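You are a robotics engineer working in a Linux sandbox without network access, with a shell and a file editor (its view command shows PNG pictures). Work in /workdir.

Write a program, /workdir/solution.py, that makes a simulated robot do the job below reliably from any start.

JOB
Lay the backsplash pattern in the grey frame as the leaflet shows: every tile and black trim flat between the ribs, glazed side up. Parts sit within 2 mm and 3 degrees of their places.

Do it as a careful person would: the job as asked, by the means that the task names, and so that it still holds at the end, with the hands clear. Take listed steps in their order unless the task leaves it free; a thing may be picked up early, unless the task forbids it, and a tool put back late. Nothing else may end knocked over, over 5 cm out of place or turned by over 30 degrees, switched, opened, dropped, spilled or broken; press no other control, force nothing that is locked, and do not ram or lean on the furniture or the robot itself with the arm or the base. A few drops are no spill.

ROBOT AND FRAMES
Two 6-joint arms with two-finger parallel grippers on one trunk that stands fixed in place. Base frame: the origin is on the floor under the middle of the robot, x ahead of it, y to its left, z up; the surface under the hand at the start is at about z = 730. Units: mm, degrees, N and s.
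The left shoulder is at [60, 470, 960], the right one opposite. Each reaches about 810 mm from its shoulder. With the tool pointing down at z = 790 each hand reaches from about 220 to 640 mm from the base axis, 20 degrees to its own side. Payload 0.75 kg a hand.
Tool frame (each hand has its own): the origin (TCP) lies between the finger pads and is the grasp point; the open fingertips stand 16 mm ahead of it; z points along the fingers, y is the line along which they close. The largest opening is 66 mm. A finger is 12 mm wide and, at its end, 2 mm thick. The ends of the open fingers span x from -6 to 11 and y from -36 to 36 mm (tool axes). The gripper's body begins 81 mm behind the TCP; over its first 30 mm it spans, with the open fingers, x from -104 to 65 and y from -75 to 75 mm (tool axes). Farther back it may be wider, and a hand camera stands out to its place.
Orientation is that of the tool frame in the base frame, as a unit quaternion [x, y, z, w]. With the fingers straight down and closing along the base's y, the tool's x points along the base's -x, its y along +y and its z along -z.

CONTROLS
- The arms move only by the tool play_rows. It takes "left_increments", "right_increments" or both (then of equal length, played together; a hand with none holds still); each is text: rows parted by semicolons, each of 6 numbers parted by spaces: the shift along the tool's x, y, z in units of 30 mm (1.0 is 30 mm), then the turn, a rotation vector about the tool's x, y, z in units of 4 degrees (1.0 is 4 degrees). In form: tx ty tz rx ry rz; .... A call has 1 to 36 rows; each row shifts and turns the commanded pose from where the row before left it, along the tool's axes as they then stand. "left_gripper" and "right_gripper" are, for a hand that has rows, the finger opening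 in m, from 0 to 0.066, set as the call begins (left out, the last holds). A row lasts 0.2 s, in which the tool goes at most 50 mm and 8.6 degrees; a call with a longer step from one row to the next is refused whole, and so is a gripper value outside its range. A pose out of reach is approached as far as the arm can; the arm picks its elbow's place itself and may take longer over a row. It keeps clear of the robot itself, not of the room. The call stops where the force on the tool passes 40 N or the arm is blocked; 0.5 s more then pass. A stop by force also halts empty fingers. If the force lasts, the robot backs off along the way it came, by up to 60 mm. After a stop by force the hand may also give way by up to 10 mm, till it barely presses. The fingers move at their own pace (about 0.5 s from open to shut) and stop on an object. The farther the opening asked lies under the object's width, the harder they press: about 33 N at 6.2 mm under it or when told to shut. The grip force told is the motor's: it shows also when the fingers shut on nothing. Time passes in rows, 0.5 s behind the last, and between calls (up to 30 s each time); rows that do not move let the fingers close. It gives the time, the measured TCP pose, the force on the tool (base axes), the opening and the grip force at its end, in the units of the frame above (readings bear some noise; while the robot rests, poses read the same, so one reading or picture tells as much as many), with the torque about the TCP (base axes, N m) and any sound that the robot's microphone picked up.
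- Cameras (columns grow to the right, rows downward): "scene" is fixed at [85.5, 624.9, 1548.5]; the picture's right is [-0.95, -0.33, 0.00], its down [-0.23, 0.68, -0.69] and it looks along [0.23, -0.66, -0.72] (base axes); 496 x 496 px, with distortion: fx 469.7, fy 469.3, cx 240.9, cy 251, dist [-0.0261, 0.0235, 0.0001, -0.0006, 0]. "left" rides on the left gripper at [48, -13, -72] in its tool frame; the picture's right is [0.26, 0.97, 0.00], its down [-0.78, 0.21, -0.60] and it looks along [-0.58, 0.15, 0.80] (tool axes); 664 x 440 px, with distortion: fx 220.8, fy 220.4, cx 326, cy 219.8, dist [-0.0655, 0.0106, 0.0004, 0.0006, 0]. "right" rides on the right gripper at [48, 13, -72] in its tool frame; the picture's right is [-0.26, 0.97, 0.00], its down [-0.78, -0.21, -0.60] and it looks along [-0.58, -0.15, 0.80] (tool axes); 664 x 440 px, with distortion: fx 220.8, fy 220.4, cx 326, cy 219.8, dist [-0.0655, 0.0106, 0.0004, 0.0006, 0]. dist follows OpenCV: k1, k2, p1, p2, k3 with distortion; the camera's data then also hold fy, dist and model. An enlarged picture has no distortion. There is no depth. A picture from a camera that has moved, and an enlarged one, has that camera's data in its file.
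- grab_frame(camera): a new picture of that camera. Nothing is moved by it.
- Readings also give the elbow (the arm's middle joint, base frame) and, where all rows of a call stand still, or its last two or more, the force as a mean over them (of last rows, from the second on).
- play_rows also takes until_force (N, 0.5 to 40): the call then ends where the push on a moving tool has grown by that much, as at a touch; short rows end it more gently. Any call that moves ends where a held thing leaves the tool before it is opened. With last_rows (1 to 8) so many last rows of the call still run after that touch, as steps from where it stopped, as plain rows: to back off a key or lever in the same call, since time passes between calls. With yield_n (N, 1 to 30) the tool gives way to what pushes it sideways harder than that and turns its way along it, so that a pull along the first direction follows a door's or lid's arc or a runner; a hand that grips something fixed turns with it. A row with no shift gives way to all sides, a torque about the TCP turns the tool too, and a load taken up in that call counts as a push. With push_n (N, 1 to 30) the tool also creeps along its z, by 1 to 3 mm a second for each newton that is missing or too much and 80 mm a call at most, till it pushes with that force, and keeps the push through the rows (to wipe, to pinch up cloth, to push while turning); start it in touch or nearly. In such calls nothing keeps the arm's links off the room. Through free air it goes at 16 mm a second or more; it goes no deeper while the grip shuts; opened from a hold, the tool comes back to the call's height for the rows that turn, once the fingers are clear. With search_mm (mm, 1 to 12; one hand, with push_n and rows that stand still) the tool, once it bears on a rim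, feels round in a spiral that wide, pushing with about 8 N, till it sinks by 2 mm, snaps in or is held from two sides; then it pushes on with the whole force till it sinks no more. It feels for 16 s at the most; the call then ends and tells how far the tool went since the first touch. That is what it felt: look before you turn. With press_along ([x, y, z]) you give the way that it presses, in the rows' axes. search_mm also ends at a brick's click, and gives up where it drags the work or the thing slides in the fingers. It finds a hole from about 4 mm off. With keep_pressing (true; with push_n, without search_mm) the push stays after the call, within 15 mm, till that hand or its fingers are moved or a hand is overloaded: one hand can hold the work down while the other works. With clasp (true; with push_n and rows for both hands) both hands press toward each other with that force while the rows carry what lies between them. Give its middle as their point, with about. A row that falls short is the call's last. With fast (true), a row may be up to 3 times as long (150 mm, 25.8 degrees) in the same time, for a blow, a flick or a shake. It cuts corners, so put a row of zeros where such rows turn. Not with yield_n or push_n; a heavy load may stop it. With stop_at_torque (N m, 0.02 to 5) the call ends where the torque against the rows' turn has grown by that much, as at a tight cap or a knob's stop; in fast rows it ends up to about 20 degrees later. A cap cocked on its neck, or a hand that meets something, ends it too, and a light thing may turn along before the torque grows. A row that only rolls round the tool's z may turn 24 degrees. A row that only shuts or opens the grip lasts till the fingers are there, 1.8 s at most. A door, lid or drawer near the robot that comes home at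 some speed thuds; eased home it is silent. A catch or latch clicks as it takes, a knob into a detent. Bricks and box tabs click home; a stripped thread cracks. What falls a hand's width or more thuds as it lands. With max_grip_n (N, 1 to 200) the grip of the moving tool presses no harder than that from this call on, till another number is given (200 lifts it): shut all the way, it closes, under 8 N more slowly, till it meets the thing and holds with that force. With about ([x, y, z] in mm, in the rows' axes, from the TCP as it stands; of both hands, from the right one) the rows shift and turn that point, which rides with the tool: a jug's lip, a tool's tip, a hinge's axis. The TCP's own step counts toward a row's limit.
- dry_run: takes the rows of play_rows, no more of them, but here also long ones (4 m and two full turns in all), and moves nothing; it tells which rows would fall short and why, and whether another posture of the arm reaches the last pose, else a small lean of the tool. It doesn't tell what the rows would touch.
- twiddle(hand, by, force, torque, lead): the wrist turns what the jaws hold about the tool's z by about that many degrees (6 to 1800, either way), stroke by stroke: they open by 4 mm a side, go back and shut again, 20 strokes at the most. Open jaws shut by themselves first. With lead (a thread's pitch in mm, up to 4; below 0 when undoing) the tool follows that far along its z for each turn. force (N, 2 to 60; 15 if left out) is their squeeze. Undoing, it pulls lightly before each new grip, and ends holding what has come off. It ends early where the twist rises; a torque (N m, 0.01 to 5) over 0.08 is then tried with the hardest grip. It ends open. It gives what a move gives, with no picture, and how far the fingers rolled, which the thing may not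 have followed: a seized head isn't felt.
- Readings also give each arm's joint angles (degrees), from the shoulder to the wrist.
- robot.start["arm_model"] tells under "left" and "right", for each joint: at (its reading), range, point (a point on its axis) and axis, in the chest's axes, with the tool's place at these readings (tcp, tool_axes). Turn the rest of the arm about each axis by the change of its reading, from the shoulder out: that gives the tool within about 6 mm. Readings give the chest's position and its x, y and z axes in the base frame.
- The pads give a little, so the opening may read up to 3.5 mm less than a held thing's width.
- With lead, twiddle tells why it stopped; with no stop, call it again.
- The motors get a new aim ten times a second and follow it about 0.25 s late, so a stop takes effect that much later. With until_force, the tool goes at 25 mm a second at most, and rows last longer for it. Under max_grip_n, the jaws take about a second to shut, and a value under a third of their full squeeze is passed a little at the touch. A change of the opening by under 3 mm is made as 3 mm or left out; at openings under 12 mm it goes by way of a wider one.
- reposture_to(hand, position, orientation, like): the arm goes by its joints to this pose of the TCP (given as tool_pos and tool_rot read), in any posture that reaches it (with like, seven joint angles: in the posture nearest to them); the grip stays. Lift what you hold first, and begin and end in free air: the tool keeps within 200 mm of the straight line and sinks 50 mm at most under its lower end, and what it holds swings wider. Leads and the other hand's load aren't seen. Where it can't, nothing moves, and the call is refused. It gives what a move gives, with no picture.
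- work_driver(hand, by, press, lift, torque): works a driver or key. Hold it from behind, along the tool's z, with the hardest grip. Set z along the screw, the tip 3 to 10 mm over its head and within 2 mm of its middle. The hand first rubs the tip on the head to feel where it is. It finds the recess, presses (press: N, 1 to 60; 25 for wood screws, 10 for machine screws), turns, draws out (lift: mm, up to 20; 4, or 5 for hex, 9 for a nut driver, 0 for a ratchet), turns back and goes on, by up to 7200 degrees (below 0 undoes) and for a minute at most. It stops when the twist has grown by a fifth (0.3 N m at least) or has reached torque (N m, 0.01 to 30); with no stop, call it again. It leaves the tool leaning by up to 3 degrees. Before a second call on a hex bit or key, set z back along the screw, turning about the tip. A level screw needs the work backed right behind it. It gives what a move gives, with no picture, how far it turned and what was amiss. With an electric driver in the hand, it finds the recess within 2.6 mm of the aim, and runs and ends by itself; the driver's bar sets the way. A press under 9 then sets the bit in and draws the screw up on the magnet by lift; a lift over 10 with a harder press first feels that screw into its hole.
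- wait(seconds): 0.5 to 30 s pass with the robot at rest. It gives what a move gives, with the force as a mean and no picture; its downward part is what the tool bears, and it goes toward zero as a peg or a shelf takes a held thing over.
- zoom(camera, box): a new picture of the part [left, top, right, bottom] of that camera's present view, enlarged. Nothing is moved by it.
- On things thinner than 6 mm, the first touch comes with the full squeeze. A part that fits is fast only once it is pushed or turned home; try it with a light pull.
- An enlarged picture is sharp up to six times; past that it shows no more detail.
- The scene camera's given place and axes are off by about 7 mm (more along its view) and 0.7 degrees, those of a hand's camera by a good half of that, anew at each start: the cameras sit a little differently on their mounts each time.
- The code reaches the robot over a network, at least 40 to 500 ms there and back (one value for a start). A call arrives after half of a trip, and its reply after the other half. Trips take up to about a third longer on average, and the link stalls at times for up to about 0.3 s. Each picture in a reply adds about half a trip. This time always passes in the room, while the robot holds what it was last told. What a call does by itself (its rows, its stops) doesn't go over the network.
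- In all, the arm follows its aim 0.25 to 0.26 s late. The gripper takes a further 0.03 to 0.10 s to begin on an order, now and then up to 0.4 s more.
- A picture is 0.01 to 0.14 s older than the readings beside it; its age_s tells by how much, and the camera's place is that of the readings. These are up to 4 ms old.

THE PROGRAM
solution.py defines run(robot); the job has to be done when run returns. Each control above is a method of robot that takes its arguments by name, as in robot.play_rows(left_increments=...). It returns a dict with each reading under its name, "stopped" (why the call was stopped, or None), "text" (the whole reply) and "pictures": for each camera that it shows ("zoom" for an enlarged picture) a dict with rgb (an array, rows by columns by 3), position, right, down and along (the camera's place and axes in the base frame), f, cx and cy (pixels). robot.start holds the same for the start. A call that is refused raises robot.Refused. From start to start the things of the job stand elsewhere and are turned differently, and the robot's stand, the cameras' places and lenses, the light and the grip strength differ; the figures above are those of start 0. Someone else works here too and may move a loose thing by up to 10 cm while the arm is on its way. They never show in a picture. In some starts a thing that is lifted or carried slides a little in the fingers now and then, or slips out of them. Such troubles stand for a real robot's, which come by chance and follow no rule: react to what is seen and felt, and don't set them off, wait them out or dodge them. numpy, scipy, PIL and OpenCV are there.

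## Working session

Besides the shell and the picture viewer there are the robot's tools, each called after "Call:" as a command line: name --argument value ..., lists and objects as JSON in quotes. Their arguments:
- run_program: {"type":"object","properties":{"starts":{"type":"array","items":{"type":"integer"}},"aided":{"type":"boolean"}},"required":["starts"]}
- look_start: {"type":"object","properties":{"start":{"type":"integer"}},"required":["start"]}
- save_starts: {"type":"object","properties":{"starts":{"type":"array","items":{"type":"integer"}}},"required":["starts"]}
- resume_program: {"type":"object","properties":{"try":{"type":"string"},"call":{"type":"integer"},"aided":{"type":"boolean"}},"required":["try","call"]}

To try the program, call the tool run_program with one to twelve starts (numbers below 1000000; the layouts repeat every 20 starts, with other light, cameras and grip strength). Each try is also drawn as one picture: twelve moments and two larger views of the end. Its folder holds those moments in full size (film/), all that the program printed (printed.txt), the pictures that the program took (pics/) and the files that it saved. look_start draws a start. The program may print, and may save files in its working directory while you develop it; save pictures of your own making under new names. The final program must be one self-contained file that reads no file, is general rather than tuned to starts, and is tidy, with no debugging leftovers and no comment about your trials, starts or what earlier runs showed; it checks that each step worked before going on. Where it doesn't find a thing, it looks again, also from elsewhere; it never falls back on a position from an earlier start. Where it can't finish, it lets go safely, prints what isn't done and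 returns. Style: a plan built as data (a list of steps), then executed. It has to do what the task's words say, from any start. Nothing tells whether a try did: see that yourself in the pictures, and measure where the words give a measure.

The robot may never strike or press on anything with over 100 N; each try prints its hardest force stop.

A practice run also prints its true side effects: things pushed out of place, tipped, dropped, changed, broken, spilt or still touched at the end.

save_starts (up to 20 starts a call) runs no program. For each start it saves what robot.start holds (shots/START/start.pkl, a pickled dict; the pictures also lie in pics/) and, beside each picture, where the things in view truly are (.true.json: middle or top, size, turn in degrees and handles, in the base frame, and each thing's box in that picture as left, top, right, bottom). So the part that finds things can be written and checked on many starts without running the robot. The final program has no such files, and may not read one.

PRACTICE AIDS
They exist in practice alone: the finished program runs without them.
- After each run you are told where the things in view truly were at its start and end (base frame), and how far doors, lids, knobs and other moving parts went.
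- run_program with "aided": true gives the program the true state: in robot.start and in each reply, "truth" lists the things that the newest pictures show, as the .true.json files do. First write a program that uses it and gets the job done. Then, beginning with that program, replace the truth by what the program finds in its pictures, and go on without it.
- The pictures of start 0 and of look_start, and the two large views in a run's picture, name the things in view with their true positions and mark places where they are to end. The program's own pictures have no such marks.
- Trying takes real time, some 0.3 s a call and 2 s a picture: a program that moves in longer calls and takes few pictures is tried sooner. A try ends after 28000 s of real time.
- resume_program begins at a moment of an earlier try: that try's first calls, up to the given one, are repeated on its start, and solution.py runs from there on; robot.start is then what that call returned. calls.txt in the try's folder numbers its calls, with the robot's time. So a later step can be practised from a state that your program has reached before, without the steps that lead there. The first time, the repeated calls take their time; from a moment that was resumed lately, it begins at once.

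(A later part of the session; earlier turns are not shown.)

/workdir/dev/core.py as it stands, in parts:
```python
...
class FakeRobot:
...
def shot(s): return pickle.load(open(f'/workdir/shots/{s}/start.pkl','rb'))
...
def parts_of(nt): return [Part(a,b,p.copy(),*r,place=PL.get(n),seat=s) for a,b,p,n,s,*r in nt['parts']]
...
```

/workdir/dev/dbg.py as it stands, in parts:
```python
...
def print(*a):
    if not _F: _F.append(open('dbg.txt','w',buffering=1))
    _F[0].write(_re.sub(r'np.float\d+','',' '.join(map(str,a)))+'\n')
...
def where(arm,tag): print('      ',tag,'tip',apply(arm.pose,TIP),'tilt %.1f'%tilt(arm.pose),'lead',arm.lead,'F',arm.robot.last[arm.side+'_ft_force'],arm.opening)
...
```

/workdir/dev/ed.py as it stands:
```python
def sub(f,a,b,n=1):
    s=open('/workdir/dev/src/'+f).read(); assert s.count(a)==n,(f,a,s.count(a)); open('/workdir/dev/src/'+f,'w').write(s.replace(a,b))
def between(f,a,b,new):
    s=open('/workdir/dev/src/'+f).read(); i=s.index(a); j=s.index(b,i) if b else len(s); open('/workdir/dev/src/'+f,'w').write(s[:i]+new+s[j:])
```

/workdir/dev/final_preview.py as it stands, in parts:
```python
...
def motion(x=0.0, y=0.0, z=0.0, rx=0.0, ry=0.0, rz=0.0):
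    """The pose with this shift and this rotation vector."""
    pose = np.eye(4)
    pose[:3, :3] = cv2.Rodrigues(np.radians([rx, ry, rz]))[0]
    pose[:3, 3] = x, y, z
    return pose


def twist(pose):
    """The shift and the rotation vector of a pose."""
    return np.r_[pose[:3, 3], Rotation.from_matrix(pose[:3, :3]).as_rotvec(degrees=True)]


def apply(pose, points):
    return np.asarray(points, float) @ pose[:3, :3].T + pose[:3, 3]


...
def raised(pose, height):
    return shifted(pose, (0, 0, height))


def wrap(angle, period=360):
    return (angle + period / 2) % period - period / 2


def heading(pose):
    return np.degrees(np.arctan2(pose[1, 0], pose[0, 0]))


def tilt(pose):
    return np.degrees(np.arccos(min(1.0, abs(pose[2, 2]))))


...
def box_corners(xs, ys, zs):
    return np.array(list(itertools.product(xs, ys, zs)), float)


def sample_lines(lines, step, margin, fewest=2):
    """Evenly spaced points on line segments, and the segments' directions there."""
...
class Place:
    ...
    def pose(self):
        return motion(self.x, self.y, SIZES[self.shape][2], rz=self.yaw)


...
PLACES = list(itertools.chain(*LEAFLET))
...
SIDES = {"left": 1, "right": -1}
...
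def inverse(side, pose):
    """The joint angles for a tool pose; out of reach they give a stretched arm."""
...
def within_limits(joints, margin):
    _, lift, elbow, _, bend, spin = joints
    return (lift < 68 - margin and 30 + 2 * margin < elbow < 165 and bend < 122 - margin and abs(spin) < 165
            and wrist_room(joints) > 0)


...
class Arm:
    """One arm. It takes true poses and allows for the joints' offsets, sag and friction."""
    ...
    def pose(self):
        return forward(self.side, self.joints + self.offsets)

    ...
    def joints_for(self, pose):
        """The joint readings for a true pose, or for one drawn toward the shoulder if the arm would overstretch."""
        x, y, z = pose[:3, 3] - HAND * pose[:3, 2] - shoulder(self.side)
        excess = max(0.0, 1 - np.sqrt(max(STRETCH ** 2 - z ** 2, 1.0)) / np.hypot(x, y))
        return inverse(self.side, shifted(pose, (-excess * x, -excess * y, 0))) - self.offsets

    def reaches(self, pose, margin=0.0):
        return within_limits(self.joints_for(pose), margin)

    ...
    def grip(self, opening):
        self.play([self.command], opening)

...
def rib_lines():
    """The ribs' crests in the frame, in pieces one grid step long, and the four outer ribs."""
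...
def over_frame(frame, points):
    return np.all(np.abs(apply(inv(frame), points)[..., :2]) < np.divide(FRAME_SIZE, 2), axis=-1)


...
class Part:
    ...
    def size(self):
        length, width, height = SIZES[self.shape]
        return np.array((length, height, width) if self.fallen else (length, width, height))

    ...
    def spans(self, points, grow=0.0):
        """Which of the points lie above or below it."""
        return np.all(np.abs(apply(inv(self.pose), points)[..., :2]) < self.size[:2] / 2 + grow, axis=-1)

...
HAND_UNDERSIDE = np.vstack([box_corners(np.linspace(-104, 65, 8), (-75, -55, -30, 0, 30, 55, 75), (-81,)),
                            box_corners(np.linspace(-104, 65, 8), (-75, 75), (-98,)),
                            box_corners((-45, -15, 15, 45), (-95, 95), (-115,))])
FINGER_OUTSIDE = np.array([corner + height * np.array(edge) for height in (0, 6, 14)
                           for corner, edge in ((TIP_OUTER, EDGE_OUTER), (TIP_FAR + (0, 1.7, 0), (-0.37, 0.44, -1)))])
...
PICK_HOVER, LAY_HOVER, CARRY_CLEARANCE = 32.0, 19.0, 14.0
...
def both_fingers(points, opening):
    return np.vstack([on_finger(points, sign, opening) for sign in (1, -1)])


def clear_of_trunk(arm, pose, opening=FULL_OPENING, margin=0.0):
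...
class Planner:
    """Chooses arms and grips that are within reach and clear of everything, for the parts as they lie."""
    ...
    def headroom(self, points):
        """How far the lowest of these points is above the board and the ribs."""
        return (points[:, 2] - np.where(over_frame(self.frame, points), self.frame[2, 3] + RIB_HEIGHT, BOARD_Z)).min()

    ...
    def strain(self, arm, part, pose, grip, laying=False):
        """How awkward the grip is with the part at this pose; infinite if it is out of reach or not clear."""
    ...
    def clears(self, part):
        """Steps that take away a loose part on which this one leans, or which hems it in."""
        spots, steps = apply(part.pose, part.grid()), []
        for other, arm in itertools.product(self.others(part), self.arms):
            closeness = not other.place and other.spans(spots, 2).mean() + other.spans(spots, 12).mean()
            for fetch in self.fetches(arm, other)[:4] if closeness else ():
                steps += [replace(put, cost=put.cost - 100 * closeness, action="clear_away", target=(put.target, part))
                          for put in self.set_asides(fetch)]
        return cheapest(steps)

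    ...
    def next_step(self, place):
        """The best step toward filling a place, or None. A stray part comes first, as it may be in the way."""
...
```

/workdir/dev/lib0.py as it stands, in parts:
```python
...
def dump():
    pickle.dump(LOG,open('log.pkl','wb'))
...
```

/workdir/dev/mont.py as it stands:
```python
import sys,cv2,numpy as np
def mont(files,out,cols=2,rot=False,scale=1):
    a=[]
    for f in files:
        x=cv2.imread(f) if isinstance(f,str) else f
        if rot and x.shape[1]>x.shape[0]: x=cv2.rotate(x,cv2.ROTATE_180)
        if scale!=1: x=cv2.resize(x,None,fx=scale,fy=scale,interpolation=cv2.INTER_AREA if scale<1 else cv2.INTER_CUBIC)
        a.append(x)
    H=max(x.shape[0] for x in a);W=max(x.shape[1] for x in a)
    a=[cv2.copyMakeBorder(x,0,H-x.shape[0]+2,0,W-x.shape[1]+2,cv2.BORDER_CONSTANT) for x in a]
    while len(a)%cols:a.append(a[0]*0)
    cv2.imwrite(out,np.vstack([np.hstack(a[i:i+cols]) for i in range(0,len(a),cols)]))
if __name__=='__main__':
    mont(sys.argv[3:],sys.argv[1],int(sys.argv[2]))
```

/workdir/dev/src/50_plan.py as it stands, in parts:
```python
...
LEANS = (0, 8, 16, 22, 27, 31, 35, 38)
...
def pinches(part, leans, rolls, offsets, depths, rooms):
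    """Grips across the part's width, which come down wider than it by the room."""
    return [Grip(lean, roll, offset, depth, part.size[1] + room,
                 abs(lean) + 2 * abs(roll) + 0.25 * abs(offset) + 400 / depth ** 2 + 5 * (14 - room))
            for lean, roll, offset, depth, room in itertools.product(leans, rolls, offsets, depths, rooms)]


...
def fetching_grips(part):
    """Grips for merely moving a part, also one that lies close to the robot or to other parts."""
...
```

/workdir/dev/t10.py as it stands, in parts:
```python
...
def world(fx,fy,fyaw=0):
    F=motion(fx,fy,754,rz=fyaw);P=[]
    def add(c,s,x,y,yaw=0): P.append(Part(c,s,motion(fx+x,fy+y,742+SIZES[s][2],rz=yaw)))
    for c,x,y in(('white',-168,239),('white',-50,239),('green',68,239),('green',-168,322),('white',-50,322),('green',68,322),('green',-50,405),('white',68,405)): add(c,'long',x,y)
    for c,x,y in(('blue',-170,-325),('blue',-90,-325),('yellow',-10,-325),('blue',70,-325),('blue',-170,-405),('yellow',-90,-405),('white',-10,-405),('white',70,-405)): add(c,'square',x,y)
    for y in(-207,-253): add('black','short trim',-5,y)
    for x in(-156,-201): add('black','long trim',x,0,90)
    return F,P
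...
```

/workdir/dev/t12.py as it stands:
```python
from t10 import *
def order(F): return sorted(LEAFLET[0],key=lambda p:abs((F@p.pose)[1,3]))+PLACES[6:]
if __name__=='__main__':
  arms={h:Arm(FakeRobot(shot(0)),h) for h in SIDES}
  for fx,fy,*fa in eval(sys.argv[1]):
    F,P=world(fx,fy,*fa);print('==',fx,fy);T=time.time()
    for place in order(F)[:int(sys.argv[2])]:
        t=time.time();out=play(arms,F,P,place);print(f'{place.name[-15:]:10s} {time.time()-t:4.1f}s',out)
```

```bash
cd /workdir/dev && cat t10.py; grep -h "left the tool" /workdir/runs/0{28,34,38,39}_start*/dbg.txt | wc -l; grep -h "left the tool" /workdir/runs/040*/printed.txt | wc -l; grep -h -B1 -A12 "left the tool" /workdir/runs/039_start2052/dbg.txt | head -60 | cut -c1-200
```

```text
from core import *
def world(fx,fy,fyaw=0):
    F=motion(fx,fy,754,rz=fyaw);P=[]
    def add(c,s,x,y,yaw=0): P.append(Part(c,s,motion(fx+x,fy+y,742+SIZES[s][2],rz=yaw)))
    for c,x,y in(('white',-168,239),('white',-50,239),('green',68,239),('green',-168,322),('white',-50,322),('green',68,322),('green',-50,405),('white',68,405)): add(c,'long',x,y)
    for c,x,y in(('blue',-170,-325),('blue',-90,-325),('yellow',-10,-325),('blue',70,-325),('blue',-170,-405),('yellow',-90,-405),('white',-10,-405),('white',70,-405)): add(c,'square',x,y)
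    for y in(-207,-253): add('black','short trim',-5,y)
    for x in(-156,-201): add('black','long trim',x,0,90)
    return F,P
def play(arms,F,P,place):
    out=''
    for k in range(5):
        s=Planner(list(arms.values()),F,motion(*F[:3,3]),P,Counter()).next_step(place)
        if not s:
            out+=' NONE';p=[p for p in P if not p.place and p.kind==place.kind][0];break
        g=s.grip;p=s.part;p.stray=True;out+=f' | {s.action} {s.arm.side[0]} {g.lean}/{g.roll}/{g.offset:.0f}/{g.depth} c{s.cost:.0f} e{s.arm.joints_for(p.pose@motion(rz=s.turn)@g.tool)[2]:.0f}'
        if s.action=='lay':
            e=s.target;out+=f' dir {np.int8(e.direction)} yaw {heading(e.seat):.0f} roll {e.roll} out {e.slack[0]:.0f} q {s.arm.joints_for(F@e.pose(p,(*e.slack,0))@g.tool).round()[[1,2,5]]}'
            if not p.is_trim: break
            p.pose=F@replace(e,roll=0).pose(p,(e.slack[0],0,0))
        elif s.action=='put_down': p.pose=s.target;out+=f' at {twist(inv(F)@p.pose)[[0,1,2,5]].round()}'
        elif s.action=="stand_up": p.pose=s.target[1].target;p.fallen=0;out+=f" taker {s.target[1].grip.lean} at {twist(inv(F)@p.pose)[[0,1,2,5]].round()}"
        else:
            out+=f' by {s.target:.0f}';p.pose=p.pose@motion(rz=s.turn)@motion(s.target)
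            if norm((p.pose-F@place.pose)[:2,3])<8: break
    p.pose=F@place.pose;p.place=place;p.seat=place.pose;p.fallen=0
    return out
if __name__=='__main__':
  arms={h:Arm(FakeRobot(shot(0)),h) for h in SIDES}
  for fx,fy,*fa in eval(sys.argv[1]):
    F,P=world(fx,fy,*fa);print('==',fx,fy);T=time.time()
    for place in PLACES:
        t=time.time();out=play(arms,F,P,place)
        if len(sys.argv)>2 or 'trim' in place.name or 'NONE' in out: print(f'{place.name[-18:]:10s} {time.time()-t:4.1f}s',out)
        elif ' at ' in out: print('h',end='')
    print('total',round(time.time()-T))
91
14
   held 66 66 moved [ 0.49  0.03  0.52  0.73 -0.47 -0.38] 44.0
   [stopped] stopped in row 11 (right hand): the held thing left the tool; the commanded pose is now the measured one
blue square tile at row 1, column 4: the right arm stopped on its way: stopped in row 11 (right hand): the held thing left the tool; the commanded pose is now the measured one
   frame right 634 752 moved [-0.65 -0.69  1.2   0.17 -0.19 -0.01]
   locate square [((3.0), 84, 84, 0)] [ 0.02 -0.54 -1.15  7.23  0.53  0.07]
   frame right 307 337 moved [ 0.01 -0.73 -0.52 -0.06 -0.13  0.04]
   locate square [((3.0), 84, 84, 0)] [-0.21  0.68  0.55  0.54 -1.16  0.06]
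   frame right 356 401 moved [-0.35 -0.03  0.12 -0.13  0.3   0.09]
   locate square [((3.0), 84, 84, 0)] [-0.46  0.18  0.41 -0.42 -0.9  -0.03]
      found blue square 0 [ 475.2  -126.05  766.53    7.38   -1.4     2.1 ]
   survey missing {} 20
   STEP blue square tile at row 1, column 4 lay right 8/0/0/5.0 call 75 (array([-1, -1]), 13, 0, (3.5))
   frame right 481 559 moved [-0.82  0.31 -0.85 -0.18  0.11 -0.03]
   part 84 84 moved [ 0.09 -0.67  0.03  1.23  0.02  0.09] 232.0
   frame right 447 498 moved [ 0.04  0.49 -0.24 -0.1   0.   -0.02]
--
   held 0 66 moved [ 0.  0.  0. -0. -0. -0.] 45.4
   [stopped] stopped in row 1 (right hand): the held thing left the tool; the commanded pose is now the measured one
blue square tile at row 1, column 1: the right arm stopped on its way: stopped in row 1 (right hand): the held thing left the tool; the commanded pose is now the measured one
   frame right 775 868 moved [-1.34 -0.02  0.84  0.13  0.32  0.04]
   locate square [((3.0), 84, 84, 0)] [-0.24 -0.15 -0.22  0.01  0.   -0.35]
   frame right 19 31 moved [ 0.72 -0.5   0.3  -0.   -0.01  0.07]
   locate square [((3.0), 84, 84, 0)] [ 0.27 -0.58 -0.98  0.01  0.02  0.05]
   frame right 16 30 moved [ 0.61  0.04  0.71 -0.01  0.01  0.  ]
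   locate square [((3.0), 84, 84, 0)] [ 0.21 -0.2  -0.38 -0.1   0.04  0.07]
      found blue square 0 [ 267.57 -341.86  752.42   -0.11    0.     74.23]
   survey missing {} 20
   STEP blue square tile at row 1, column 1 put_down right 0/0/-12/8.0 call 173 
   frame right 0 0 moved [ 0.  0.  0.  0.  0. -0.]
   part 84 84 moved [ 0.07 -0.38 -0.55  0.3  -0.04 -0.08] 187.0
   frame right 0 0 moved [ 0.  0.  0.  0. -0. -0.]
--
   held 110 113 moved [ 0.67  0.22 -0.18  0.12 -0.14  0.15] 44.3
   [stopped] stopped in row 21 (left hand): the held thing left the tool; the commanded pose is now the measured one
white long tile at row 4, column 2: the left arm stopped on its way: stopped in row 21 (left hand): the held thing left the tool; the commanded pose is now the measured one
   frame right 1073 1142 moved [-0.46 -0.78  0.33  0.07  0.34 -0.07]
   locate long [((2.94), 132, 132, 0)] [ 0.26 -1.37 -3.02 -0.73 -0.07 -0.04]
   frame left 793 799 moved [ 0.31  0.4  -0.82  0.24  0.31  0.06]
   locate long [((2.99), 131, 132, 0)] [ 0.75 -0.23  0.08  0.27  0.26  0.05]
   frame left 877 965 moved [-0.18  1.31 -1.45  0.5   0.71  0.22]
   locate long [((2.96), 128, 132, 0)] [-0.46  0.76  0.18 -1.6  -0.11  0.02]
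      found white long 0 [383.18  36.24 764.8   -1.68  -1.55  89.45]
   survey missing {} 20
   frame left 691 696 moved [ 0.04 -0.33  0.11  0.06  0.02  0.  ]
   locate long [((2.97), 128, 132, 0)] [-0.19 -0.55  0.73  1.61  0.26 -0.05]
   frame left 805 870 moved [ 0.26 -0.14 -0.04  0.17  0.31  0.13]
   locate long [((2.65), 130, 132, 0)] [-0.07  0.79 -0.41 -1.6  -0.35  0.11]
--
   held 110 110 moved [-1.05  0.06 -0.07 -0.12 -0.82  0.08] 44.3
   [stopped] stopped in row 10 (left hand): the held thing left the tool; the commanded pose is now the measured one
white long tile at row 4, column 5: the left arm stopped on its way: stopped in row 10 (left hand): the held thing left the tool; the commanded pose is now the measured one
   frame right 1442 1481 moved [0.25 0.43 0.03 0.05 0.19 0.01]
   locate long [((3.0), 132, 132, 0)] [-0.22  2.11  8.12  0.08 -3.69  0.78]
   frame left 513 552 moved [-0.09  0.14 -0.35  0.11 -0.09  0.03]
   locate long [((2.94), 132, 132, 0)] [ 0.05 -0.8   0.45  1.89 -0.38 -0.01]
   frame left 645 716 moved [ 0.71 -0.01 -0.5   0.05  0.02  0.06]
   locate long [((2.99), 131, 132, 0)] [-0.42  0.04 -0.25 -0.33 -0.18  0.11]
      found white long 0 [316.26 145.61 775.24   6.18   0.76 152.64]
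   survey missing {} 20
   STEP white long tile at row 4, column 5 lay left 22/0/0/5.0 call 516 (array([-1, -1]), 13, -90, (3.5))
```

```bash
cd /workdir/dev && cat > cov.py <<'E'
# planner coverage for parts dropped along the real carry paths: cov.py SEED "[(fx,fy)..]" N [tile|trim]
from t12 import *
from scipy.optimize import linprog
from copy import deepcopy
arms={h:Arm(FakeRobot(shot(0)),h) for h in SIDES}
from scipy.spatial import cKDTree
_R=cKDTree(sample_lines(rib_lines(),1.0,0.0)[0][:,:2])
def rest(p,F,P,xy,yaw):
    L,W,H=p.size;g=box_corners(np.linspace(-L/2+.8,L/2-.8,int(L/1.5)),np.linspace(-W/2+.8,W/2-.8,int(W/1.5)),(0,));T=motion(*xy,0,rz=yaw);X=apply(T,g)
    h=np.where(over_frame(F,X),754.,742.);d=_R.query(apply(inv(F),X)[:,:2])[0];h[d<1.0]=759
    for o in P:
        if o is not p:
            m=o.spans(X);n=o.pose[:3,2];h=np.where(m,np.maximum(h,o.pose[2,3]-((X-o.pose[:3,3])[:,:2]@n[:2])/n[2]),h)
    k=h>742;k[[0,int(W/1.5)-1,-int(W/1.5),-1]]=True
    r=linprog([1,0,0],A_ub=-np.c_[np.ones(k.sum()),g[k,:2]],b_ub=-h[k],bounds=[(None,None)]*3).x
    pitch,roll=-np.degrees(np.arctan(r[1])),np.degrees(np.arctan(r[2]))
    p.pose=T@motion(z=r[0])@motion(ry=pitch)@motion(rx=roll)@motion(z=H)
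    return roll,pitch
def settle(p,F,P,xy,yaw,rng):
    roll,pitch=rest(p,F,P,xy,yaw)
    if p.is_trim and abs(roll)>25 and not p.fallen:
        p.fallen=-int(np.sign(roll));xy=xy+motion(rz=yaw)[:2,1]*p.fallen*14;roll,pitch=rest(p,F,P,xy,yaw)
    for k in range(12):
        if tilt(p.pose)<32: break
        xy=xy+3*p.pose[:2,2]/norm(p.pose[:2,2]);rest(p,F,P,xy,yaw)
def do(s,F,P,place,rng):
    p=s.part;p.stray=True
    if s.action=='lay':
        if p.is_trim:
            p.pose=F@replace(s.target,roll=0).pose(p,(s.target.slack[0],0,0));return False
        return True
    if s.action=='put_down': p.pose=s.target
    if s.action=='clear_away': p.pose=s.target[0]
    if s.action=='stand_up': p.pose=s.target[1].target;p.fallen=0
    if s.action=='shove':
        q=p.pose@motion(rz=s.turn)@motion(s.target)@motion(rz=-s.turn)
        if norm((q-F@place.pose)[:2,3])<6 and not p.fallen and abs(wrap(heading(inv(F@place.pose)@q),360/len(p.turns)))<8: return True
        settle(p,F,P,q[:2,3],heading(q),rng)
    return False
def chain(F,P,p,place,rng):
    seq='';fails=Counter()
    for it in range(8):
        s=Planner(list(arms.values()),F,motion(*F[:3,3]),P,fails).next_step(place)
        if not s: return seq+'NONE'
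        seq+={'lay':'L','put_down':'p','shove':'s','stand_up':'U','clear_away':'c'}[s.action]+('' if s.part is p else '!')
        if s.action=='shove': fails['shove']+=1
        if s.action=='lay': return seq if s.part is p else seq+'OTHER'
        if do(s,F,P,place,rng): return seq
    return seq+'LOOP'
def cases(fx,fy,fa,n,kind,rng):
    F,P=world(fx,fy,fa)
    for place in order(F):
        for it in range(4):
            s=Planner(list(arms.values()),F,motion(*F[:3,3]),P,Counter()).next_step(place);p=s.part
            if s.action=='shove': break
            a=p.pose@motion(rz=s.turn);b=F@s.target.seat if s.action=='lay' else s.target
            if p.is_trim==(kind=='trim'):
              for k in range(n):
                t=np.clip(rng.uniform(-0.1,1.15),0,1);Q=deepcopy(P);q=Q[P.index(p)];q.stray=True
                bearing=inverse(s.arm.side,a)[0];turn=wrap(heading(b)-bearing)-wrap(heading(a)-bearing)
                if p.is_trim and rng.random()<0.3: q.fallen=int(rng.choice((1,-1)))
                settle(q,F,Q,(a+t*(b-a))[:2,3]+rng.normal(size=2)*7,heading(a)+t*turn+rng.normal()*(4 if p.is_trim else 12),rng)
                yield F,Q,q,place,t
            if s.action=='lay': break
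            do(s,F,P,place,rng)
        p.pose=F@place.pose;p.place=place;p.seat=place.pose;p.fallen=0
def describe(F,q): 
    n=q.pose[:3,2];return f'{q.shape} f{q.fallen} at {twist(inv(F)@q.pose)[:3].round()} yaw {heading(q.pose):.0f} normal {np.degrees(np.arcsin(n[:2])).round()}'
if __name__=='__main__':
    rng=np.random.default_rng(int(sys.argv[1]));bad=[];N=Counter()
    for fx,fy,*fa in eval(sys.argv[2]):
        T=time.time();C=Counter()
        for F,Q,q,place,t in cases(fx,fy,fa[0] if fa else 0,int(sys.argv[3]),sys.argv[4],rng):
            keep=deepcopy((F,Q,Q.index(q),place));d=describe(F,q);r=chain(F,Q,q,place,rng);C[r]+=1
            if r[-4:] in('NONE','LOOP','THER'): print((fx,fy),place.name[-15:],f't {t:.2f}',d,r,flush=True);bad.append(keep)
        print('==',fx,fy,round(time.time()-T),'s',sum(C.values()),dict(C.most_common()),flush=True)
    pickle.dump([(F,[(p.colour,p.shape,p.pose,p.place and p.place.name,p.seat,p.fallen,p.stray) for p in Q],i,pl.name) for F,Q,i,pl in bad],open(f'bad_{sys.argv[4]}_{sys.argv[1]}.pkl','wb'))
E
export OMP_NUM_THREADS=1
(timeout 560 python3 cov.py 1 "[(405,-60),(405,40),(412,82,5),(455,90),(455,-10)]" 6 tile > /tmp/c1.txt 2>&1 &
timeout 560 python3 cov.py 2 "[(505,-10),(505,40),(555,90),(555,40)]" 6 tile > /tmp/c2.txt 2>&1; wait); cat /tmp/c1.txt /tmp/c2.txt
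```

```text
== 405 -60 31 s 108 {'L': 99, 'pL': 8, 's': 1}
== 405 40 44 s 114 {'L': 99, 'pL': 11, 's': 4}
(412, 82) row 3, column 4 t 0.48 long f0 at [-22. 198.   0.] yaw 6 normal [0. 0.] L!OTHER
== 412 82 60 s 120 {'L': 104, 'pL': 14, 's': 1, 'L!OTHER': 1}
== 455 90 47 s 126 {'L': 107, 'pL': 18, 's': 1}
(455, -10) row 3, column 1 t 0.56 long f0 at [ -2. 193.   6.] yaw -3 normal [ -1. -17.] L!OTHER
== 455 -10 35 s 114 {'L': 100, 'pL': 12, 'L!OTHER': 1, 's': 1}
== 505 -10 48 s 120 {'L': 99, 'pL': 18, 'sL': 2, 's': 1}
== 505 40 59 s 126 {'L': 105, 'pL': 19, 's': 2}
(555, 90) row 1, column 5 t 1.00 square f0 at [ 73. -73.  17.] yaw -8 normal [ 0. -0.] NONE
(555, 90) row 1, column 6 t 1.00 square f0 at [  82. -114.   21.] yaw -1 normal [ -0. -10.] NONE
(555, 90) row 1, column 6 t 1.00 square f0 at [  80. -117.   17.] yaw -3 normal [ 0. -0.] NONE
(555, 90) row 1, column 4 t 1.00 square f0 at [ 79. -21.  17.] yaw 17 normal [-0.  0.] NONE
(555, 90) row 1, column 3 t 0.45 square f0 at [-116. -267.   11.] yaw 35 normal [-24. -17.] p!L!OTHER
== 555 90 82 s 138 {'L': 101, 'pL': 29, 'NONE': 4, 's': 2, 'p!L!OTHER': 1, 'spL': 1}
(555, 40) row 1, column 4 t 0.86 square f0 at [ 64. -36.  17.] yaw -7 normal [-0. -0.] NONE
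(555, 40) row 1, column 5 t 0.98 square f0 at [ 82. -79.  17.] yaw 7 normal [-0.  0.] NONE
(555, 40) row 1, column 6 t 0.78 square f0 at [  69. -172.   13.] yaw 4 normal [  0. -32.] sL!OTHER
== 555 40 77 s 138 {'L': 96, 'pL': 36, 's': 3, 'NONE': 2, 'sL!OTHER': 1}
```

```bash
cd /workdir/dev && cat > cov2.py <<'E'
# coverage on a ring round the frame and over it: cov2.py SEED layouts N
from cov import *
rng=np.random.default_rng(int(sys.argv[1]));bad=[]
for fx,fy,*fa in eval(sys.argv[2]):
    T=time.time();C=Counter();F,P=world(fx,fy,*fa)
    for place in order(F)[:16]:
        p=[p for p in P if not p.place and p.kind==place.kind][0]
        for k in range(int(sys.argv[3])):
            Q=deepcopy(P);q=Q[P.index(p)];q.stray=True;side=rng.choice(3,p=(0.4,0.3,0.3))
            xy=(rng.uniform(-175,-95),rng.uniform(-190,190)) if side==0 else (rng.uniform(-150,max(place.x,-40)),(3-2*side)*rng.uniform(140,260))
            if q.shape=='long' and side==2 and place.y>0 or q.shape=='square' and side==1: continue
            settle(q,F,Q,apply(F,(*xy,0))[:2],rng.choice((0,90))+rng.normal()*25,rng)
            keep=deepcopy((F,Q,Q.index(q),place));d=describe(F,q);r=chain(F,Q,q,place,rng);C[r]+=1
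            if r[-4:] in('NONE','LOOP','THER'): print((fx,fy),place.name[-15:],d,r,flush=True);bad.append(keep)
        p.pose=F@place.pose;p.place=place;p.seat=place.pose;p.fallen=0
    print('==',fx,fy,round(time.time()-T),'s',sum(C.values()),dict(C.most_common()),flush=True)
    pickle.dump([(F,[(p.colour,p.shape,p.pose,p.place and p.place.name,p.seat,p.fallen,p.stray) for p in Q],i,pl.name) for F,Q,i,pl in bad],open(f'bad_ring_{sys.argv[1]}.pkl','wb'))
E
export OMP_NUM_THREADS=1
(timeout 560 python3 cov2.py 1 "[(405,-60),(405,40),(412,82,5),(455,90)]" 7 > /tmp/c1.txt 2>&1 &
timeout 560 python3 cov2.py 2 "[(455,-10),(505,-10),(555,90),(555,40)]" 7  > /tmp/c2.txt 2>&1; wait); cat /tmp/c1.txt /tmp/c2.txt | cut -c1-170
```

```text
(405, -60) row 1, column 3 square f0 at [-129.  134.   10.] yaw -2 normal [-28.   1.] L!OTHER
(405, -60) row 2, column 1 long f0 at [-124.  -85.   13.] yaw 87 normal [-31.  -0.] L!OTHER
== 405 -60 38 s 94 {'L': 76, 'pL': 15, 'L!OTHER': 2, 'sL': 1}
(405, 40) row 3, column 4 long f0 at [-124. -140.   13.] yaw 78 normal [-25.  -0.] sL!OTHER
== 405 40 30 s 83 {'L': 72, 'pL': 10, 'sL!OTHER': 1}
(412, 82) row 1, column 3 square f0 at [ -73. -175.   12.] yaw -7 normal [  2. -27.] p!L!OTHER
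== 412 82 31 s 84 {'L': 73, 'pL': 8, 'p!L!OTHER': 1, 'sL': 1, 'spL': 1}
(455, 90) row 3, column 2 square f0 at [ -97. -180.    9.] yaw -2 normal [ -1. -26.] p!L!OTHER
(455, 90) row 3, column 2 square f0 at [-125.   41.   13.] yaw 66 normal [-26.   0.] p!L!OTHER
== 455 90 25 s 92 {'L': 82, 'pL': 7, 'p!L!OTHER': 2, 'sL': 1}
== 455 -10 35 s 85 {'L': 73, 'pL': 11, 'sL': 1}
(505, -10) row 2, column 3 long f0 at [-128.  -99.   11.] yaw 94 normal [-27.  -0.] L!OTHER
== 505 -10 35 s 87 {'L': 70, 'pL': 16, 'L!OTHER': 1}
(555, 90) row 1, column 4 square f0 at [ -38. -230.   11.] yaw -0 normal [ 0. 31.] p!L!OTHER
== 555 90 38 s 87 {'L': 66, 'pL': 20, 'p!L!OTHER': 1}
== 555 40 33 s 85 {'L': 71, 'pL': 14}
```

```bash
cd /workdir/dev && cat > cov3.py <<'E'
from cov import *
rng=np.random.default_rng(0)
cs=[c for f in sys.argv[1:] for c in pickle.load(open(f,'rb'))]
for F,ps,i,name in cs:
    Q=parts_of(dict(parts=ps));q=Q[i];d=describe(F,q);t=time.time()
    s=Planner(list(arms.values()),F,motion(*F[:3,3]),Q,Counter()).next_step(PL[name])
    print(F[:2,3],name[-15:],d,s and f'{s.arm.side} {s.grip.lean}/{s.grip.roll}/{s.grip.depth}',chain(F,Q,q,PL[name],rng),f'{time.time()-t:.1f}s',flush=True)
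E
python3 - <<'E'
from cov import *
F,P=world(405,40);rng=np.random.default_rng(0)
for place in order(F)[:15]:
    p=[p for p in P if not p.place and p.kind==place.kind][0];p.pose=F@place.pose;p.place=place;p.seat=place.pose
place=PLACES[15];q=[p for p in P if not p.place and p.kind==place.kind][0];q.stray=True;out=[]
for x in (268,272,276,280):
    rest(q,F,P,(x,14),90);print(describe(F,q),q.pose[:3,3]-6*q.pose[:3,2])
    out.append((F,[(p.colour,p.shape,p.pose.copy(),p.place and p.place.name,p.seat,p.fallen,p.stray) for p in P],P.index(q),place.name))
pickle.dump(out,open('bad_1008.pkl','wb'))
E
python3 cov3.py bad_1008.pkl
python3 - <<'E'
from ed import *
between('50_plan.py','def fetching_grips(part):','def shoving_grips','''def fetching_grips(part):
    """Grips for merely moving a part, also one that lies close to the robot or to other parts, or leans on them."""
    offsets = (-25,) if part.fallen else (0, 12, -12) if part.shape == "square" else (0, 25, -25)
    depths = (6.0,) if part.fallen else (11.0, 6.5) if part.is_trim else (8.0, 5.0, 3.5)
    rolls, rolled_depth = ((10, 15, 20, 26), depths[-1]) if part.is_trim else ((10, 16), 10.0)
    return (pinches(part, LEANS, (0,), offsets, depths, (14, 8))
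            + pinches(part, (0, 16, 27), (*rolls, *np.negative(rolls)), offsets[:1], (rolled_depth,), (8,)))


''')
E
python3 cov3.py bad_1008.pkl bad_ring_1.pkl bad_ring_2.pkl bad_tile_1.pkl bad_tile_2.pkl
```

```text
long f0 at [-134.  -26.   17.] yaw 90 normal [13. -0.] [269.36  14.   764.89]
long f0 at [-132.  -26.   19.] yaw 90 normal [5. 0.] [272.48  14.   766.6 ]
long f0 at [-128.  -26.   18.] yaw 90 normal [ 5. -0.] [276.5   14.   766.29]
long f0 at [-131.  -26.   10.] yaw 90 normal [-27.  -0.] [277.25  14.   758.54]
[405.  40.] row 4, column 5 long f0 at [-134.  -26.   17.] yaw 90 normal [13. -0.] left 0/0/3.5 pL 5.4s
[405.  40.] row 4, column 5 long f0 at [-132.  -26.   19.] yaw 90 normal [5. 0.] right 0/0/5.0 L 0.2s
[405.  40.] row 4, column 5 long f0 at [-128.  -26.   18.] yaw 90 normal [ 5. -0.] right 0/0/5.0 L 0.2s
[405.  40.] row 4, column 5 long f0 at [-131.  -26.   10.] yaw 90 normal [-27.  -0.] None NONE 14.8s
[405.  40.] row 4, column 5 long f0 at [-134.  -26.   17.] yaw 90 normal [13. -0.] left 0/0/3.5 pL 4.7s
[405.  40.] row 4, column 5 long f0 at [-132.  -26.   19.] yaw 90 normal [5. 0.] right 0/0/5.0 L 0.2s
[405.  40.] row 4, column 5 long f0 at [-128.  -26.   18.] yaw 90 normal [ 5. -0.] right 0/0/5.0 L 0.2s
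[405.  40.] row 4, column 5 long f0 at [-131.  -26.   10.] yaw 90 normal [-27.  -0.] None NONE 11.3s
[405. -60.] row 1, column 3 square f0 at [-129.  134.   10.] yaw -2 normal [-28.   1.] right 0/0/5.0 L!OTHER 0.2s
[405. -60.] row 2, column 1 long f0 at [-124.  -85.   13.] yaw 87 normal [-31.  -0.] right 10/24/7.0 sL!OTHER 6.6s
[405.  40.] row 3, column 4 long f0 at [-124. -140.   13.] yaw 78 normal [-25.  -0.] right 0/24/7.0 sL 2.2s
[412.  82.] row 1, column 3 square f0 at [ -73. -175.   12.] yaw -7 normal [  2. -27.] right 0/0/8.0 p!L!OTHER 2.6s
[455.  90.] row 3, column 2 square f0 at [ -97. -180.    9.] yaw -2 normal [ -1. -26.] right 8/0/8.0 p!L!OTHER 1.6s
[455.  90.] row 3, column 2 square f0 at [-125.   41.   13.] yaw 66 normal [-26.   0.] right 8/0/8.0 p!L!OTHER 1.6s
[505. -10.] row 2, column 3 long f0 at [-128.  -99.   11.] yaw 94 normal [-27.  -0.] left 22/0/5.0 L!OTHER 0.2s
[555.  90.] row 1, column 4 square f0 at [ -38. -230.   11.] yaw -0 normal [ 0. 31.] right 22/0/8.0 p!L!OTHER 2.1s
[412.  82.] row 3, column 4 long f0 at [-22. 198.   0.] yaw 6 normal [0. 0.] left 0/0/5.0 L!OTHER 5.6s
[455. -10.] row 3, column 1 long f0 at [ -2. 193.   6.] yaw -3 normal [ -1. -17.] left 0/0/5.0 L!OTHER 8.2s
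[555.  90.] row 1, column 5 square f0 at [ 73. -73.  17.] yaw -8 normal [ 0. -0.] None NONE 15.5s
[555.  90.] row 1, column 6 square f0 at [  82. -114.   21.] yaw -1 normal [ -0. -10.] None NONE 17.7s
[555.  90.] row 1, column 6 square f0 at [  80. -117.   17.] yaw -3 normal [ 0. -0.] None NONE 13.8s
[555.  90.] row 1, column 4 square f0 at [ 79. -21.  17.] yaw 17 normal [-0.  0.] None NONE 13.2s
[555.  90.] row 1, column 3 square f0 at [-116. -267.   11.] yaw 35 normal [-24. -17.] right 27/10/10.0 pL 3.4s
[555.  40.] row 1, column 4 square f0 at [ 64. -36.  17.] yaw -7 normal [-0. -0.] None NONE 11.8s
[555.  40.] row 1, column 5 square f0 at [ 82. -79.  17.] yaw 7 normal [-0.  0.] None NONE 11.9s
[555.  40.] row 1, column 6 square f0 at [  69. -172.   13.] yaw 4 normal [  0. -32.] right 30/-12/7.0 sL!OTHER 1.5s
```

```bash
cd /workdir/dev && cat > cov4.py <<'E'
from cov import *
def why(pl,arm,part,pose,grip):
    tool=pose@grip.tool;j=arm.joints_for(tool)
    if not(within_limits(j,1) and arm.reaches(raised(tool,PICK_HOVER),.5)): return 'reach'
    if not clear_of_trunk(arm,tool,grip.opening): return 'trunk'
    body=apply(tool,HAND_UNDERSIDE);tips=[both_fingers(FINGER_OUTSIDE,w) for w in (min(part.size[1],grip.opening),grip.opening)]
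    if pl.headroom(body)<8: return 'body'
    if pl.headroom(apply(tool,np.vstack(tips)))<1: return 'tips'
    return 'ok' if pl.strain(arm,part,pose,grip)<np.inf else 'parts'
cs=[c for f in sys.argv[1:] for c in pickle.load(open(f,'rb'))]
for F,ps,i,name in cs:
    Q=parts_of(dict(parts=ps));q=Q[i];pl=Planner(list(arms.values()),F,motion(*F[:3,3]),Q,Counter());print(F[:2,3],describe(F,q))
    out=[]
    for roll in (0,5,-5,10,-10,14,-14):
        for d0 in (3.5,):
            gs=pinches(q,(-25,-15,0,8,16,22,27,31,35,38),(roll,),(0,12,-12),(d0+22.5*np.sin(np.radians(abs(roll))),),(8,))
            c=Counter(why(pl,a,q,q.pose@motion(rz=t),g) for a in arms.values() for t in q.turns for g in gs);c.pop('reach',0);out.append(f'{roll}:'+','.join(f'{k}{v}' for k,v in c.items()))
    print('   ',*out)
E
python3 cov4.py bad_1008.pkl bad_ring_1.pkl bad_ring_2.pkl bad_tile_1.pkl bad_tile_2.pkl | tail -n +7 | cut -c1-260
```

```text
[405.  40.] long f0 at [-131.  -26.   10.] yaw 90 normal [-27.  -0.]
    0:trunk42 5:trunk42 -5:trunk41 10:trunk45 -10:trunk45 14:trunk47 -14:trunk51
[405. -60.] square f0 at [-129.  134.   10.] yaw -2 normal [-28.   1.]
    0:ok39,trunk114 5:ok25,trunk116,tips2 -5:tips3,ok32,trunk112 10:tips12,ok13,trunk104 -10:tips7,ok20,trunk105 14:tips17,ok6,trunk109,parts1 -14:tips18,ok6,trunk107
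[405. -60.] long f0 at [-124.  -85.   13.] yaw 87 normal [-31.  -0.]
    0:trunk43 5:trunk54 -5:trunk36 10:trunk55 -10:trunk33 14:trunk60 -14:trunk33,parts1
[405.  40.] long f0 at [-124. -140.   13.] yaw 78 normal [-25.  -0.]
    0:trunk52 5:trunk58 -5:trunk38,ok1,parts1 10:parts12,trunk55 -10:trunk18,parts15,ok4 14:parts10,ok2,trunk53 -14:parts14,ok6,trunk17
[412.  82.] square f0 at [ -73. -175.   12.] yaw -7 normal [  2. -27.]
    0:parts37,ok32,body3 5:body11,parts55,ok33 -5:parts42,ok26,tips2,body5 10:ok14,body14,tips23,parts46 -10:parts40,tips12,ok14,body6 14:ok9,tips33,body19,parts33 -14:parts32,tips29,ok5,body6
[455.  90.] square f0 at [ -97. -180.    9.] yaw -2 normal [ -1. -26.]
    0:ok45,parts22,body4 5:ok49,parts46,body5 -5:parts27,ok43,body3 10:tips24,ok29,body11,parts36 -10:parts26,ok28,tips10,body5 14:tips28,ok14,body14,parts29 -14:parts24,ok20,tips22,body6
[455.  90.] square f0 at [-125.   41.   13.] yaw 66 normal [-26.   0.]
    0:parts17,trunk65,ok25 5:parts19,trunk82,ok22 -5:trunk49,ok25,parts24 10:parts31,ok21,trunk59,tips13 -10:trunk45,tips18,ok21,parts31 14:parts35,ok14,tips34,trunk41 -14:trunk42,tips20,ok19,parts31
[505. -10.] long f0 at [-128.  -99.   11.] yaw 94 normal [-27.  -0.]
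    0:parts30 5:parts30 -5:parts31 10:parts31,tips14,body1 -10:body4,parts48,tips9 14:parts35,tips16,body4 -14:body6,parts47,tips9
[555.  90.] square f0 at [ -38. -230.   11.] yaw -0 normal [ 0. 31.]
    0:parts23,ok17 5:parts27,ok13 -5:parts24,body2,ok14 10:parts26,ok9,body1 -10:tips2,body7,ok11,parts15 14:parts29,ok5 -14:body5,parts22,ok7
[412.  82.] long f0 at [-22. 198.   0.] yaw 6 normal [0. 0.]
    0:tips60 5:tips60 -5:tips51 10:tips33 -10:tips42 14:tips30 -14:tips42
[455. -10.] long f0 at [ -2. 193.   6.] yaw -3 normal [ -1. -17.]
    0:tips46 5:tips45,body2 -5:tips45 10:tips43,body4 -10:tips44 14:tips37,body11 -14:tips42,body1
[555.  90.] square f0 at [ 73. -73.  17.] yaw -8 normal [ 0. -0.]
    0: 5: -5: 10: -10: 14: -14:tips1
[555.  90.] square f0 at [  82. -114.   21.] yaw -1 normal [ -0. -10.]
    0: 5: -5: 10:tips1 -10: 14:tips3 -14:
[555.  90.] square f0 at [  80. -117.   17.] yaw -3 normal [ 0. -0.]
    0: 5: -5: 10: -10: 14: -14:
[555.  90.] square f0 at [ 79. -21.  17.] yaw 17 normal [-0.  0.]
    0: 5:ok1 -5: 10:tips5 -10: 14:tips8 -14:tips2
[555.  90.] square f0 at [-116. -267.   11.] yaw 35 normal [-24. -17.]
    0:ok23 5:ok43,parts2 -5:ok44 10:ok58,body3 -10:ok48,body3,tips1 14:ok62,tips3,body13 -14:ok57,tips1,body14,parts2
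[555.  40.] square f0 at [ 64. -36.  17.] yaw -7 normal [-0. -0.]
    0: 5: -5: 10: -10: 14: -14:
[555.  40.] square f0 at [ 82. -79.  17.] yaw 7 normal [-0.  0.]
    0: 5: -5: 10:tips1 -10: 14:tips2 -14:
[555.  40.] square f0 at [  69. -172.   13.] yaw 4 normal [  0. -32.]
    0:parts14 5:parts14,ok1 -5:parts16,ok3,body1 10:tips15,body7,parts5,ok4 -10:parts16,tips9,ok3,body4 14:tips14,body13,parts7,ok3 -14:parts20,tips11,ok1,body12
```

```bash
cd /workdir/dev && cat > mkworlds.py <<'E'
from core import *
W={}
for d in sorted(glob.glob('/workdir/runs/03[4-9]_start*')+glob.glob('/workdir/runs/028_start*')):
    s=int(d.split('start')[1])
    if s%20 in W or not os.path.exists(d+'/log.pkl'): continue
    log,notes=pickle.load(open(d+'/log.pkl','rb'))
    nt=next((n for n in notes if len(n['parts'])==20),None)
    if not nt or any(p[3] for p in nt['parts']) or len(nt['parts'][0])<7: continue
    W[s%20]=(nt['frame'],nt['parts'])
for k in sorted(W):
    F,ps=W[k];print(k,F[:2,3].round(),[(p[1][0],*twist(inv(F)@p[2])[[0,1]].round().astype(int).tolist(),int(wrap(heading(p[2]),180))) for p in ps if 'trim' in p[1]])
pickle.dump(W,open('worlds.pkl','wb'))
E
python3 mkworlds.py
```

```text
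0 [411. -63.] [('l', -158, 0, -89), ('l', -202, 0, -89), ('s', -14, -257, 0), ('s', -14, -211, 0)]
1 [509. -12.] [('l', -159, 2, -89), ('l', -203, 2, -89), ('s', -11, -266, 7), ('s', -12, -209, 0)]
2 [451.  95.] [('l', -158, -1, -89), ('l', -202, -1, -89), ('s', -11, -256, 0), ('s', -11, -209, 0)]
3 [407.  41.] [('s', -128, -42, -89), ('l', -160, 2, -89), ('l', -204, 1, -89), ('s', -12, -254, 0)]
4 [555.  94.] [('l', -157, -3, -89), ('l', -200, -2, -89), ('s', -10, -256, 0), ('s', -10, -210, 0)]
5 [459.  45.] [('l', -159, 0, -88), ('l', -202, 0, -88), ('s', -11, -255, 1), ('s', -11, -209, 1)]
6 [409. -62.] [('l', -159, 1, -89), ('l', -203, 0, -89), ('s', 5, -270, -4), ('s', -11, -209, 0)]
7 [561.  87.] [('s', -202, -65, 89), ('l', -203, 1, 89), ('l', -158, 0, -89), ('s', -12, -256, 0)]
8 [404.  44.] [('s', -160, -34, -89), ('l', -158, 0, -89), ('l', -203, 1, -89), ('s', -11, -257, 0)]
9 [507.  32.] [('l', -159, 0, 89), ('l', -202, 0, 89), ('s', -12, -257, 0), ('s', -12, -211, 0)]
10 [414.  80.] [('l', -165, 22, 89), ('l', -209, 27, 89), ('s', -39, -246, 0), ('s', -35, -200, 0)]
11 [457.  88.] [('l', -159, 0, -89), ('l', -203, 0, -89), ('s', -12, -256, 0), ('s', -12, -209, 0)]
12 [456. -14.] [('l', -159, 1, 89), ('l', -203, 1, 89), ('s', -12, -256, 0), ('s', -12, -210, 0)]
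13 [556.  42.] [('l', -158, -2, -89), ('l', -201, -1, -89), ('s', -10, -255, 0), ('s', -10, -209, 0)]
14 [511.  40.] [('s', -161, 2, -89), ('s', -204, -36, -89), ('l', -201, 0, -89), ('l', -205, -4, -89)]
15 [404.  39.] [('l', -158, 0, 89), ('l', -202, -1, 89), ('s', -10, -257, 0), ('s', -9, -211, 0)]
16 [461.  40.] [('l', -159, 1, -89), ('l', -214, 15, 88), ('s', -12, -255, 0), ('s', -11, -209, 0)]
17 [555.  32.] [('s', -207, 57, 89), ('l', -205, 3, 89), ('l', -164, -6, 89), ('s', -16, -257, 0)]
18 [513. -13.] [('l', -159, 1, -89), ('l', -203, 1, -89), ('s', -15, -256, 0), ('s', -15, -210, 0)]
19 [501. -13.] [('l', -160, 3, -89), ('l', -203, -2, -89), ('s', -13, -254, 0), ('s', -13, -209, 0)]
```

```bash
cd /workdir/runs/040_start1008; python3 - <<'E'
import cv2,numpy as np,glob
fs=[f.split('/')[-1][:-4] for f in sorted(glob.glob('pics/*.png'))][-24:-15]
ims=[]
for f in fs:
    im=cv2.resize(cv2.imread(f'pics/{f}.png'),None,fx=0.7,fy=0.7);cv2.putText(im,f,(5,20),0,0.7,(0,255,255),2);ims.append(im)
cv2.imwrite('/workdir/v/a.png',np.vstack([np.hstack(ims[i:i+3]) for i in range(0,9,3)]))
E
cd /workdir/dev; export OMP_NUM_THREADS=1
(timeout 560 python3 cov.py 1 "[(405,-60),(405,40),(412,82,5),(455,90),(455,-10)]" 6 trim > /tmp/c1.txt 2>&1 &
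timeout 560 python3 cov.py 2 "[(505,-10),(505,40),(555,90),(555,40)]" 6 trim > /tmp/c2.txt 2>&1; wait); cat /tmp/c1.txt /tmp/c2.txt
```

```text
(405, -60) near trim t 0.00 long trim f-1 at [-217.   -1.    2.] yaw 90 normal [0. 0.] NONE
== 405 -60 41 s 30 {'L': 14, 'UL': 11, 'pL': 3, 'NONE': 1, 'sUL': 1}
== 405 40 48 s 36 {'L': 17, 'UL': 13, 'pL': 5, 'sUL': 1}
== 412 82 46 s 36 {'L': 20, 'UL': 9, 'pL': 5, 'sUL': 1, 'spL': 1}
== 455 90 38 s 30 {'L': 18, 'UL': 11, 'pL': 1}
(455, -10) far trim t 0.99 long trim f-1 at [111.  -4.  19.] yaw 87 normal [ 0. -0.] ssL!OTHER
(455, -10) right trim t 0.74 short trim f1 at [ -12. -154.   17.] yaw -0 normal [-0. 25.] NONE
== 455 -10 35 s 30 {'L': 15, 'UL': 9, 'pL': 3, 'ssL!OTHER': 1, 'NONE': 1, 's': 1}
(505, -10) far trim t 1.00 long trim f0 at [112.  -6.  27.] yaw 93 normal [20. -0.] NONE
== 505 -10 41 s 30 {'L': 16, 'UL': 11, 'pL': 2, 'NONE': 1}
== 505 40 44 s 30 {'L': 14, 'UL': 13, 'pL': 2, 'sUL': 1}
(555, 90) far trim t 1.00 long trim f1 at [136.   3.   8.] yaw -88 normal [28. -0.] L!OTHER
== 555 90 45 s 30 {'L': 12, 'UL': 9, 'UpL': 5, 'pL': 3, 'L!OTHER': 1}
(555, 40) far trim t 1.00 long trim f1 at [109.   3.  19.] yaw -92 normal [0. 0.] NONE
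(555, 40) right trim t 0.49 short trim f0 at [   9. -176.    8.] yaw -0 normal [0. 0.] NONE
== 555 40 54 s 30 {'L': 14, 'UL': 6, 'UpL': 4, 'NONE': 2, 'pL': 2, 'sUL': 2}
```

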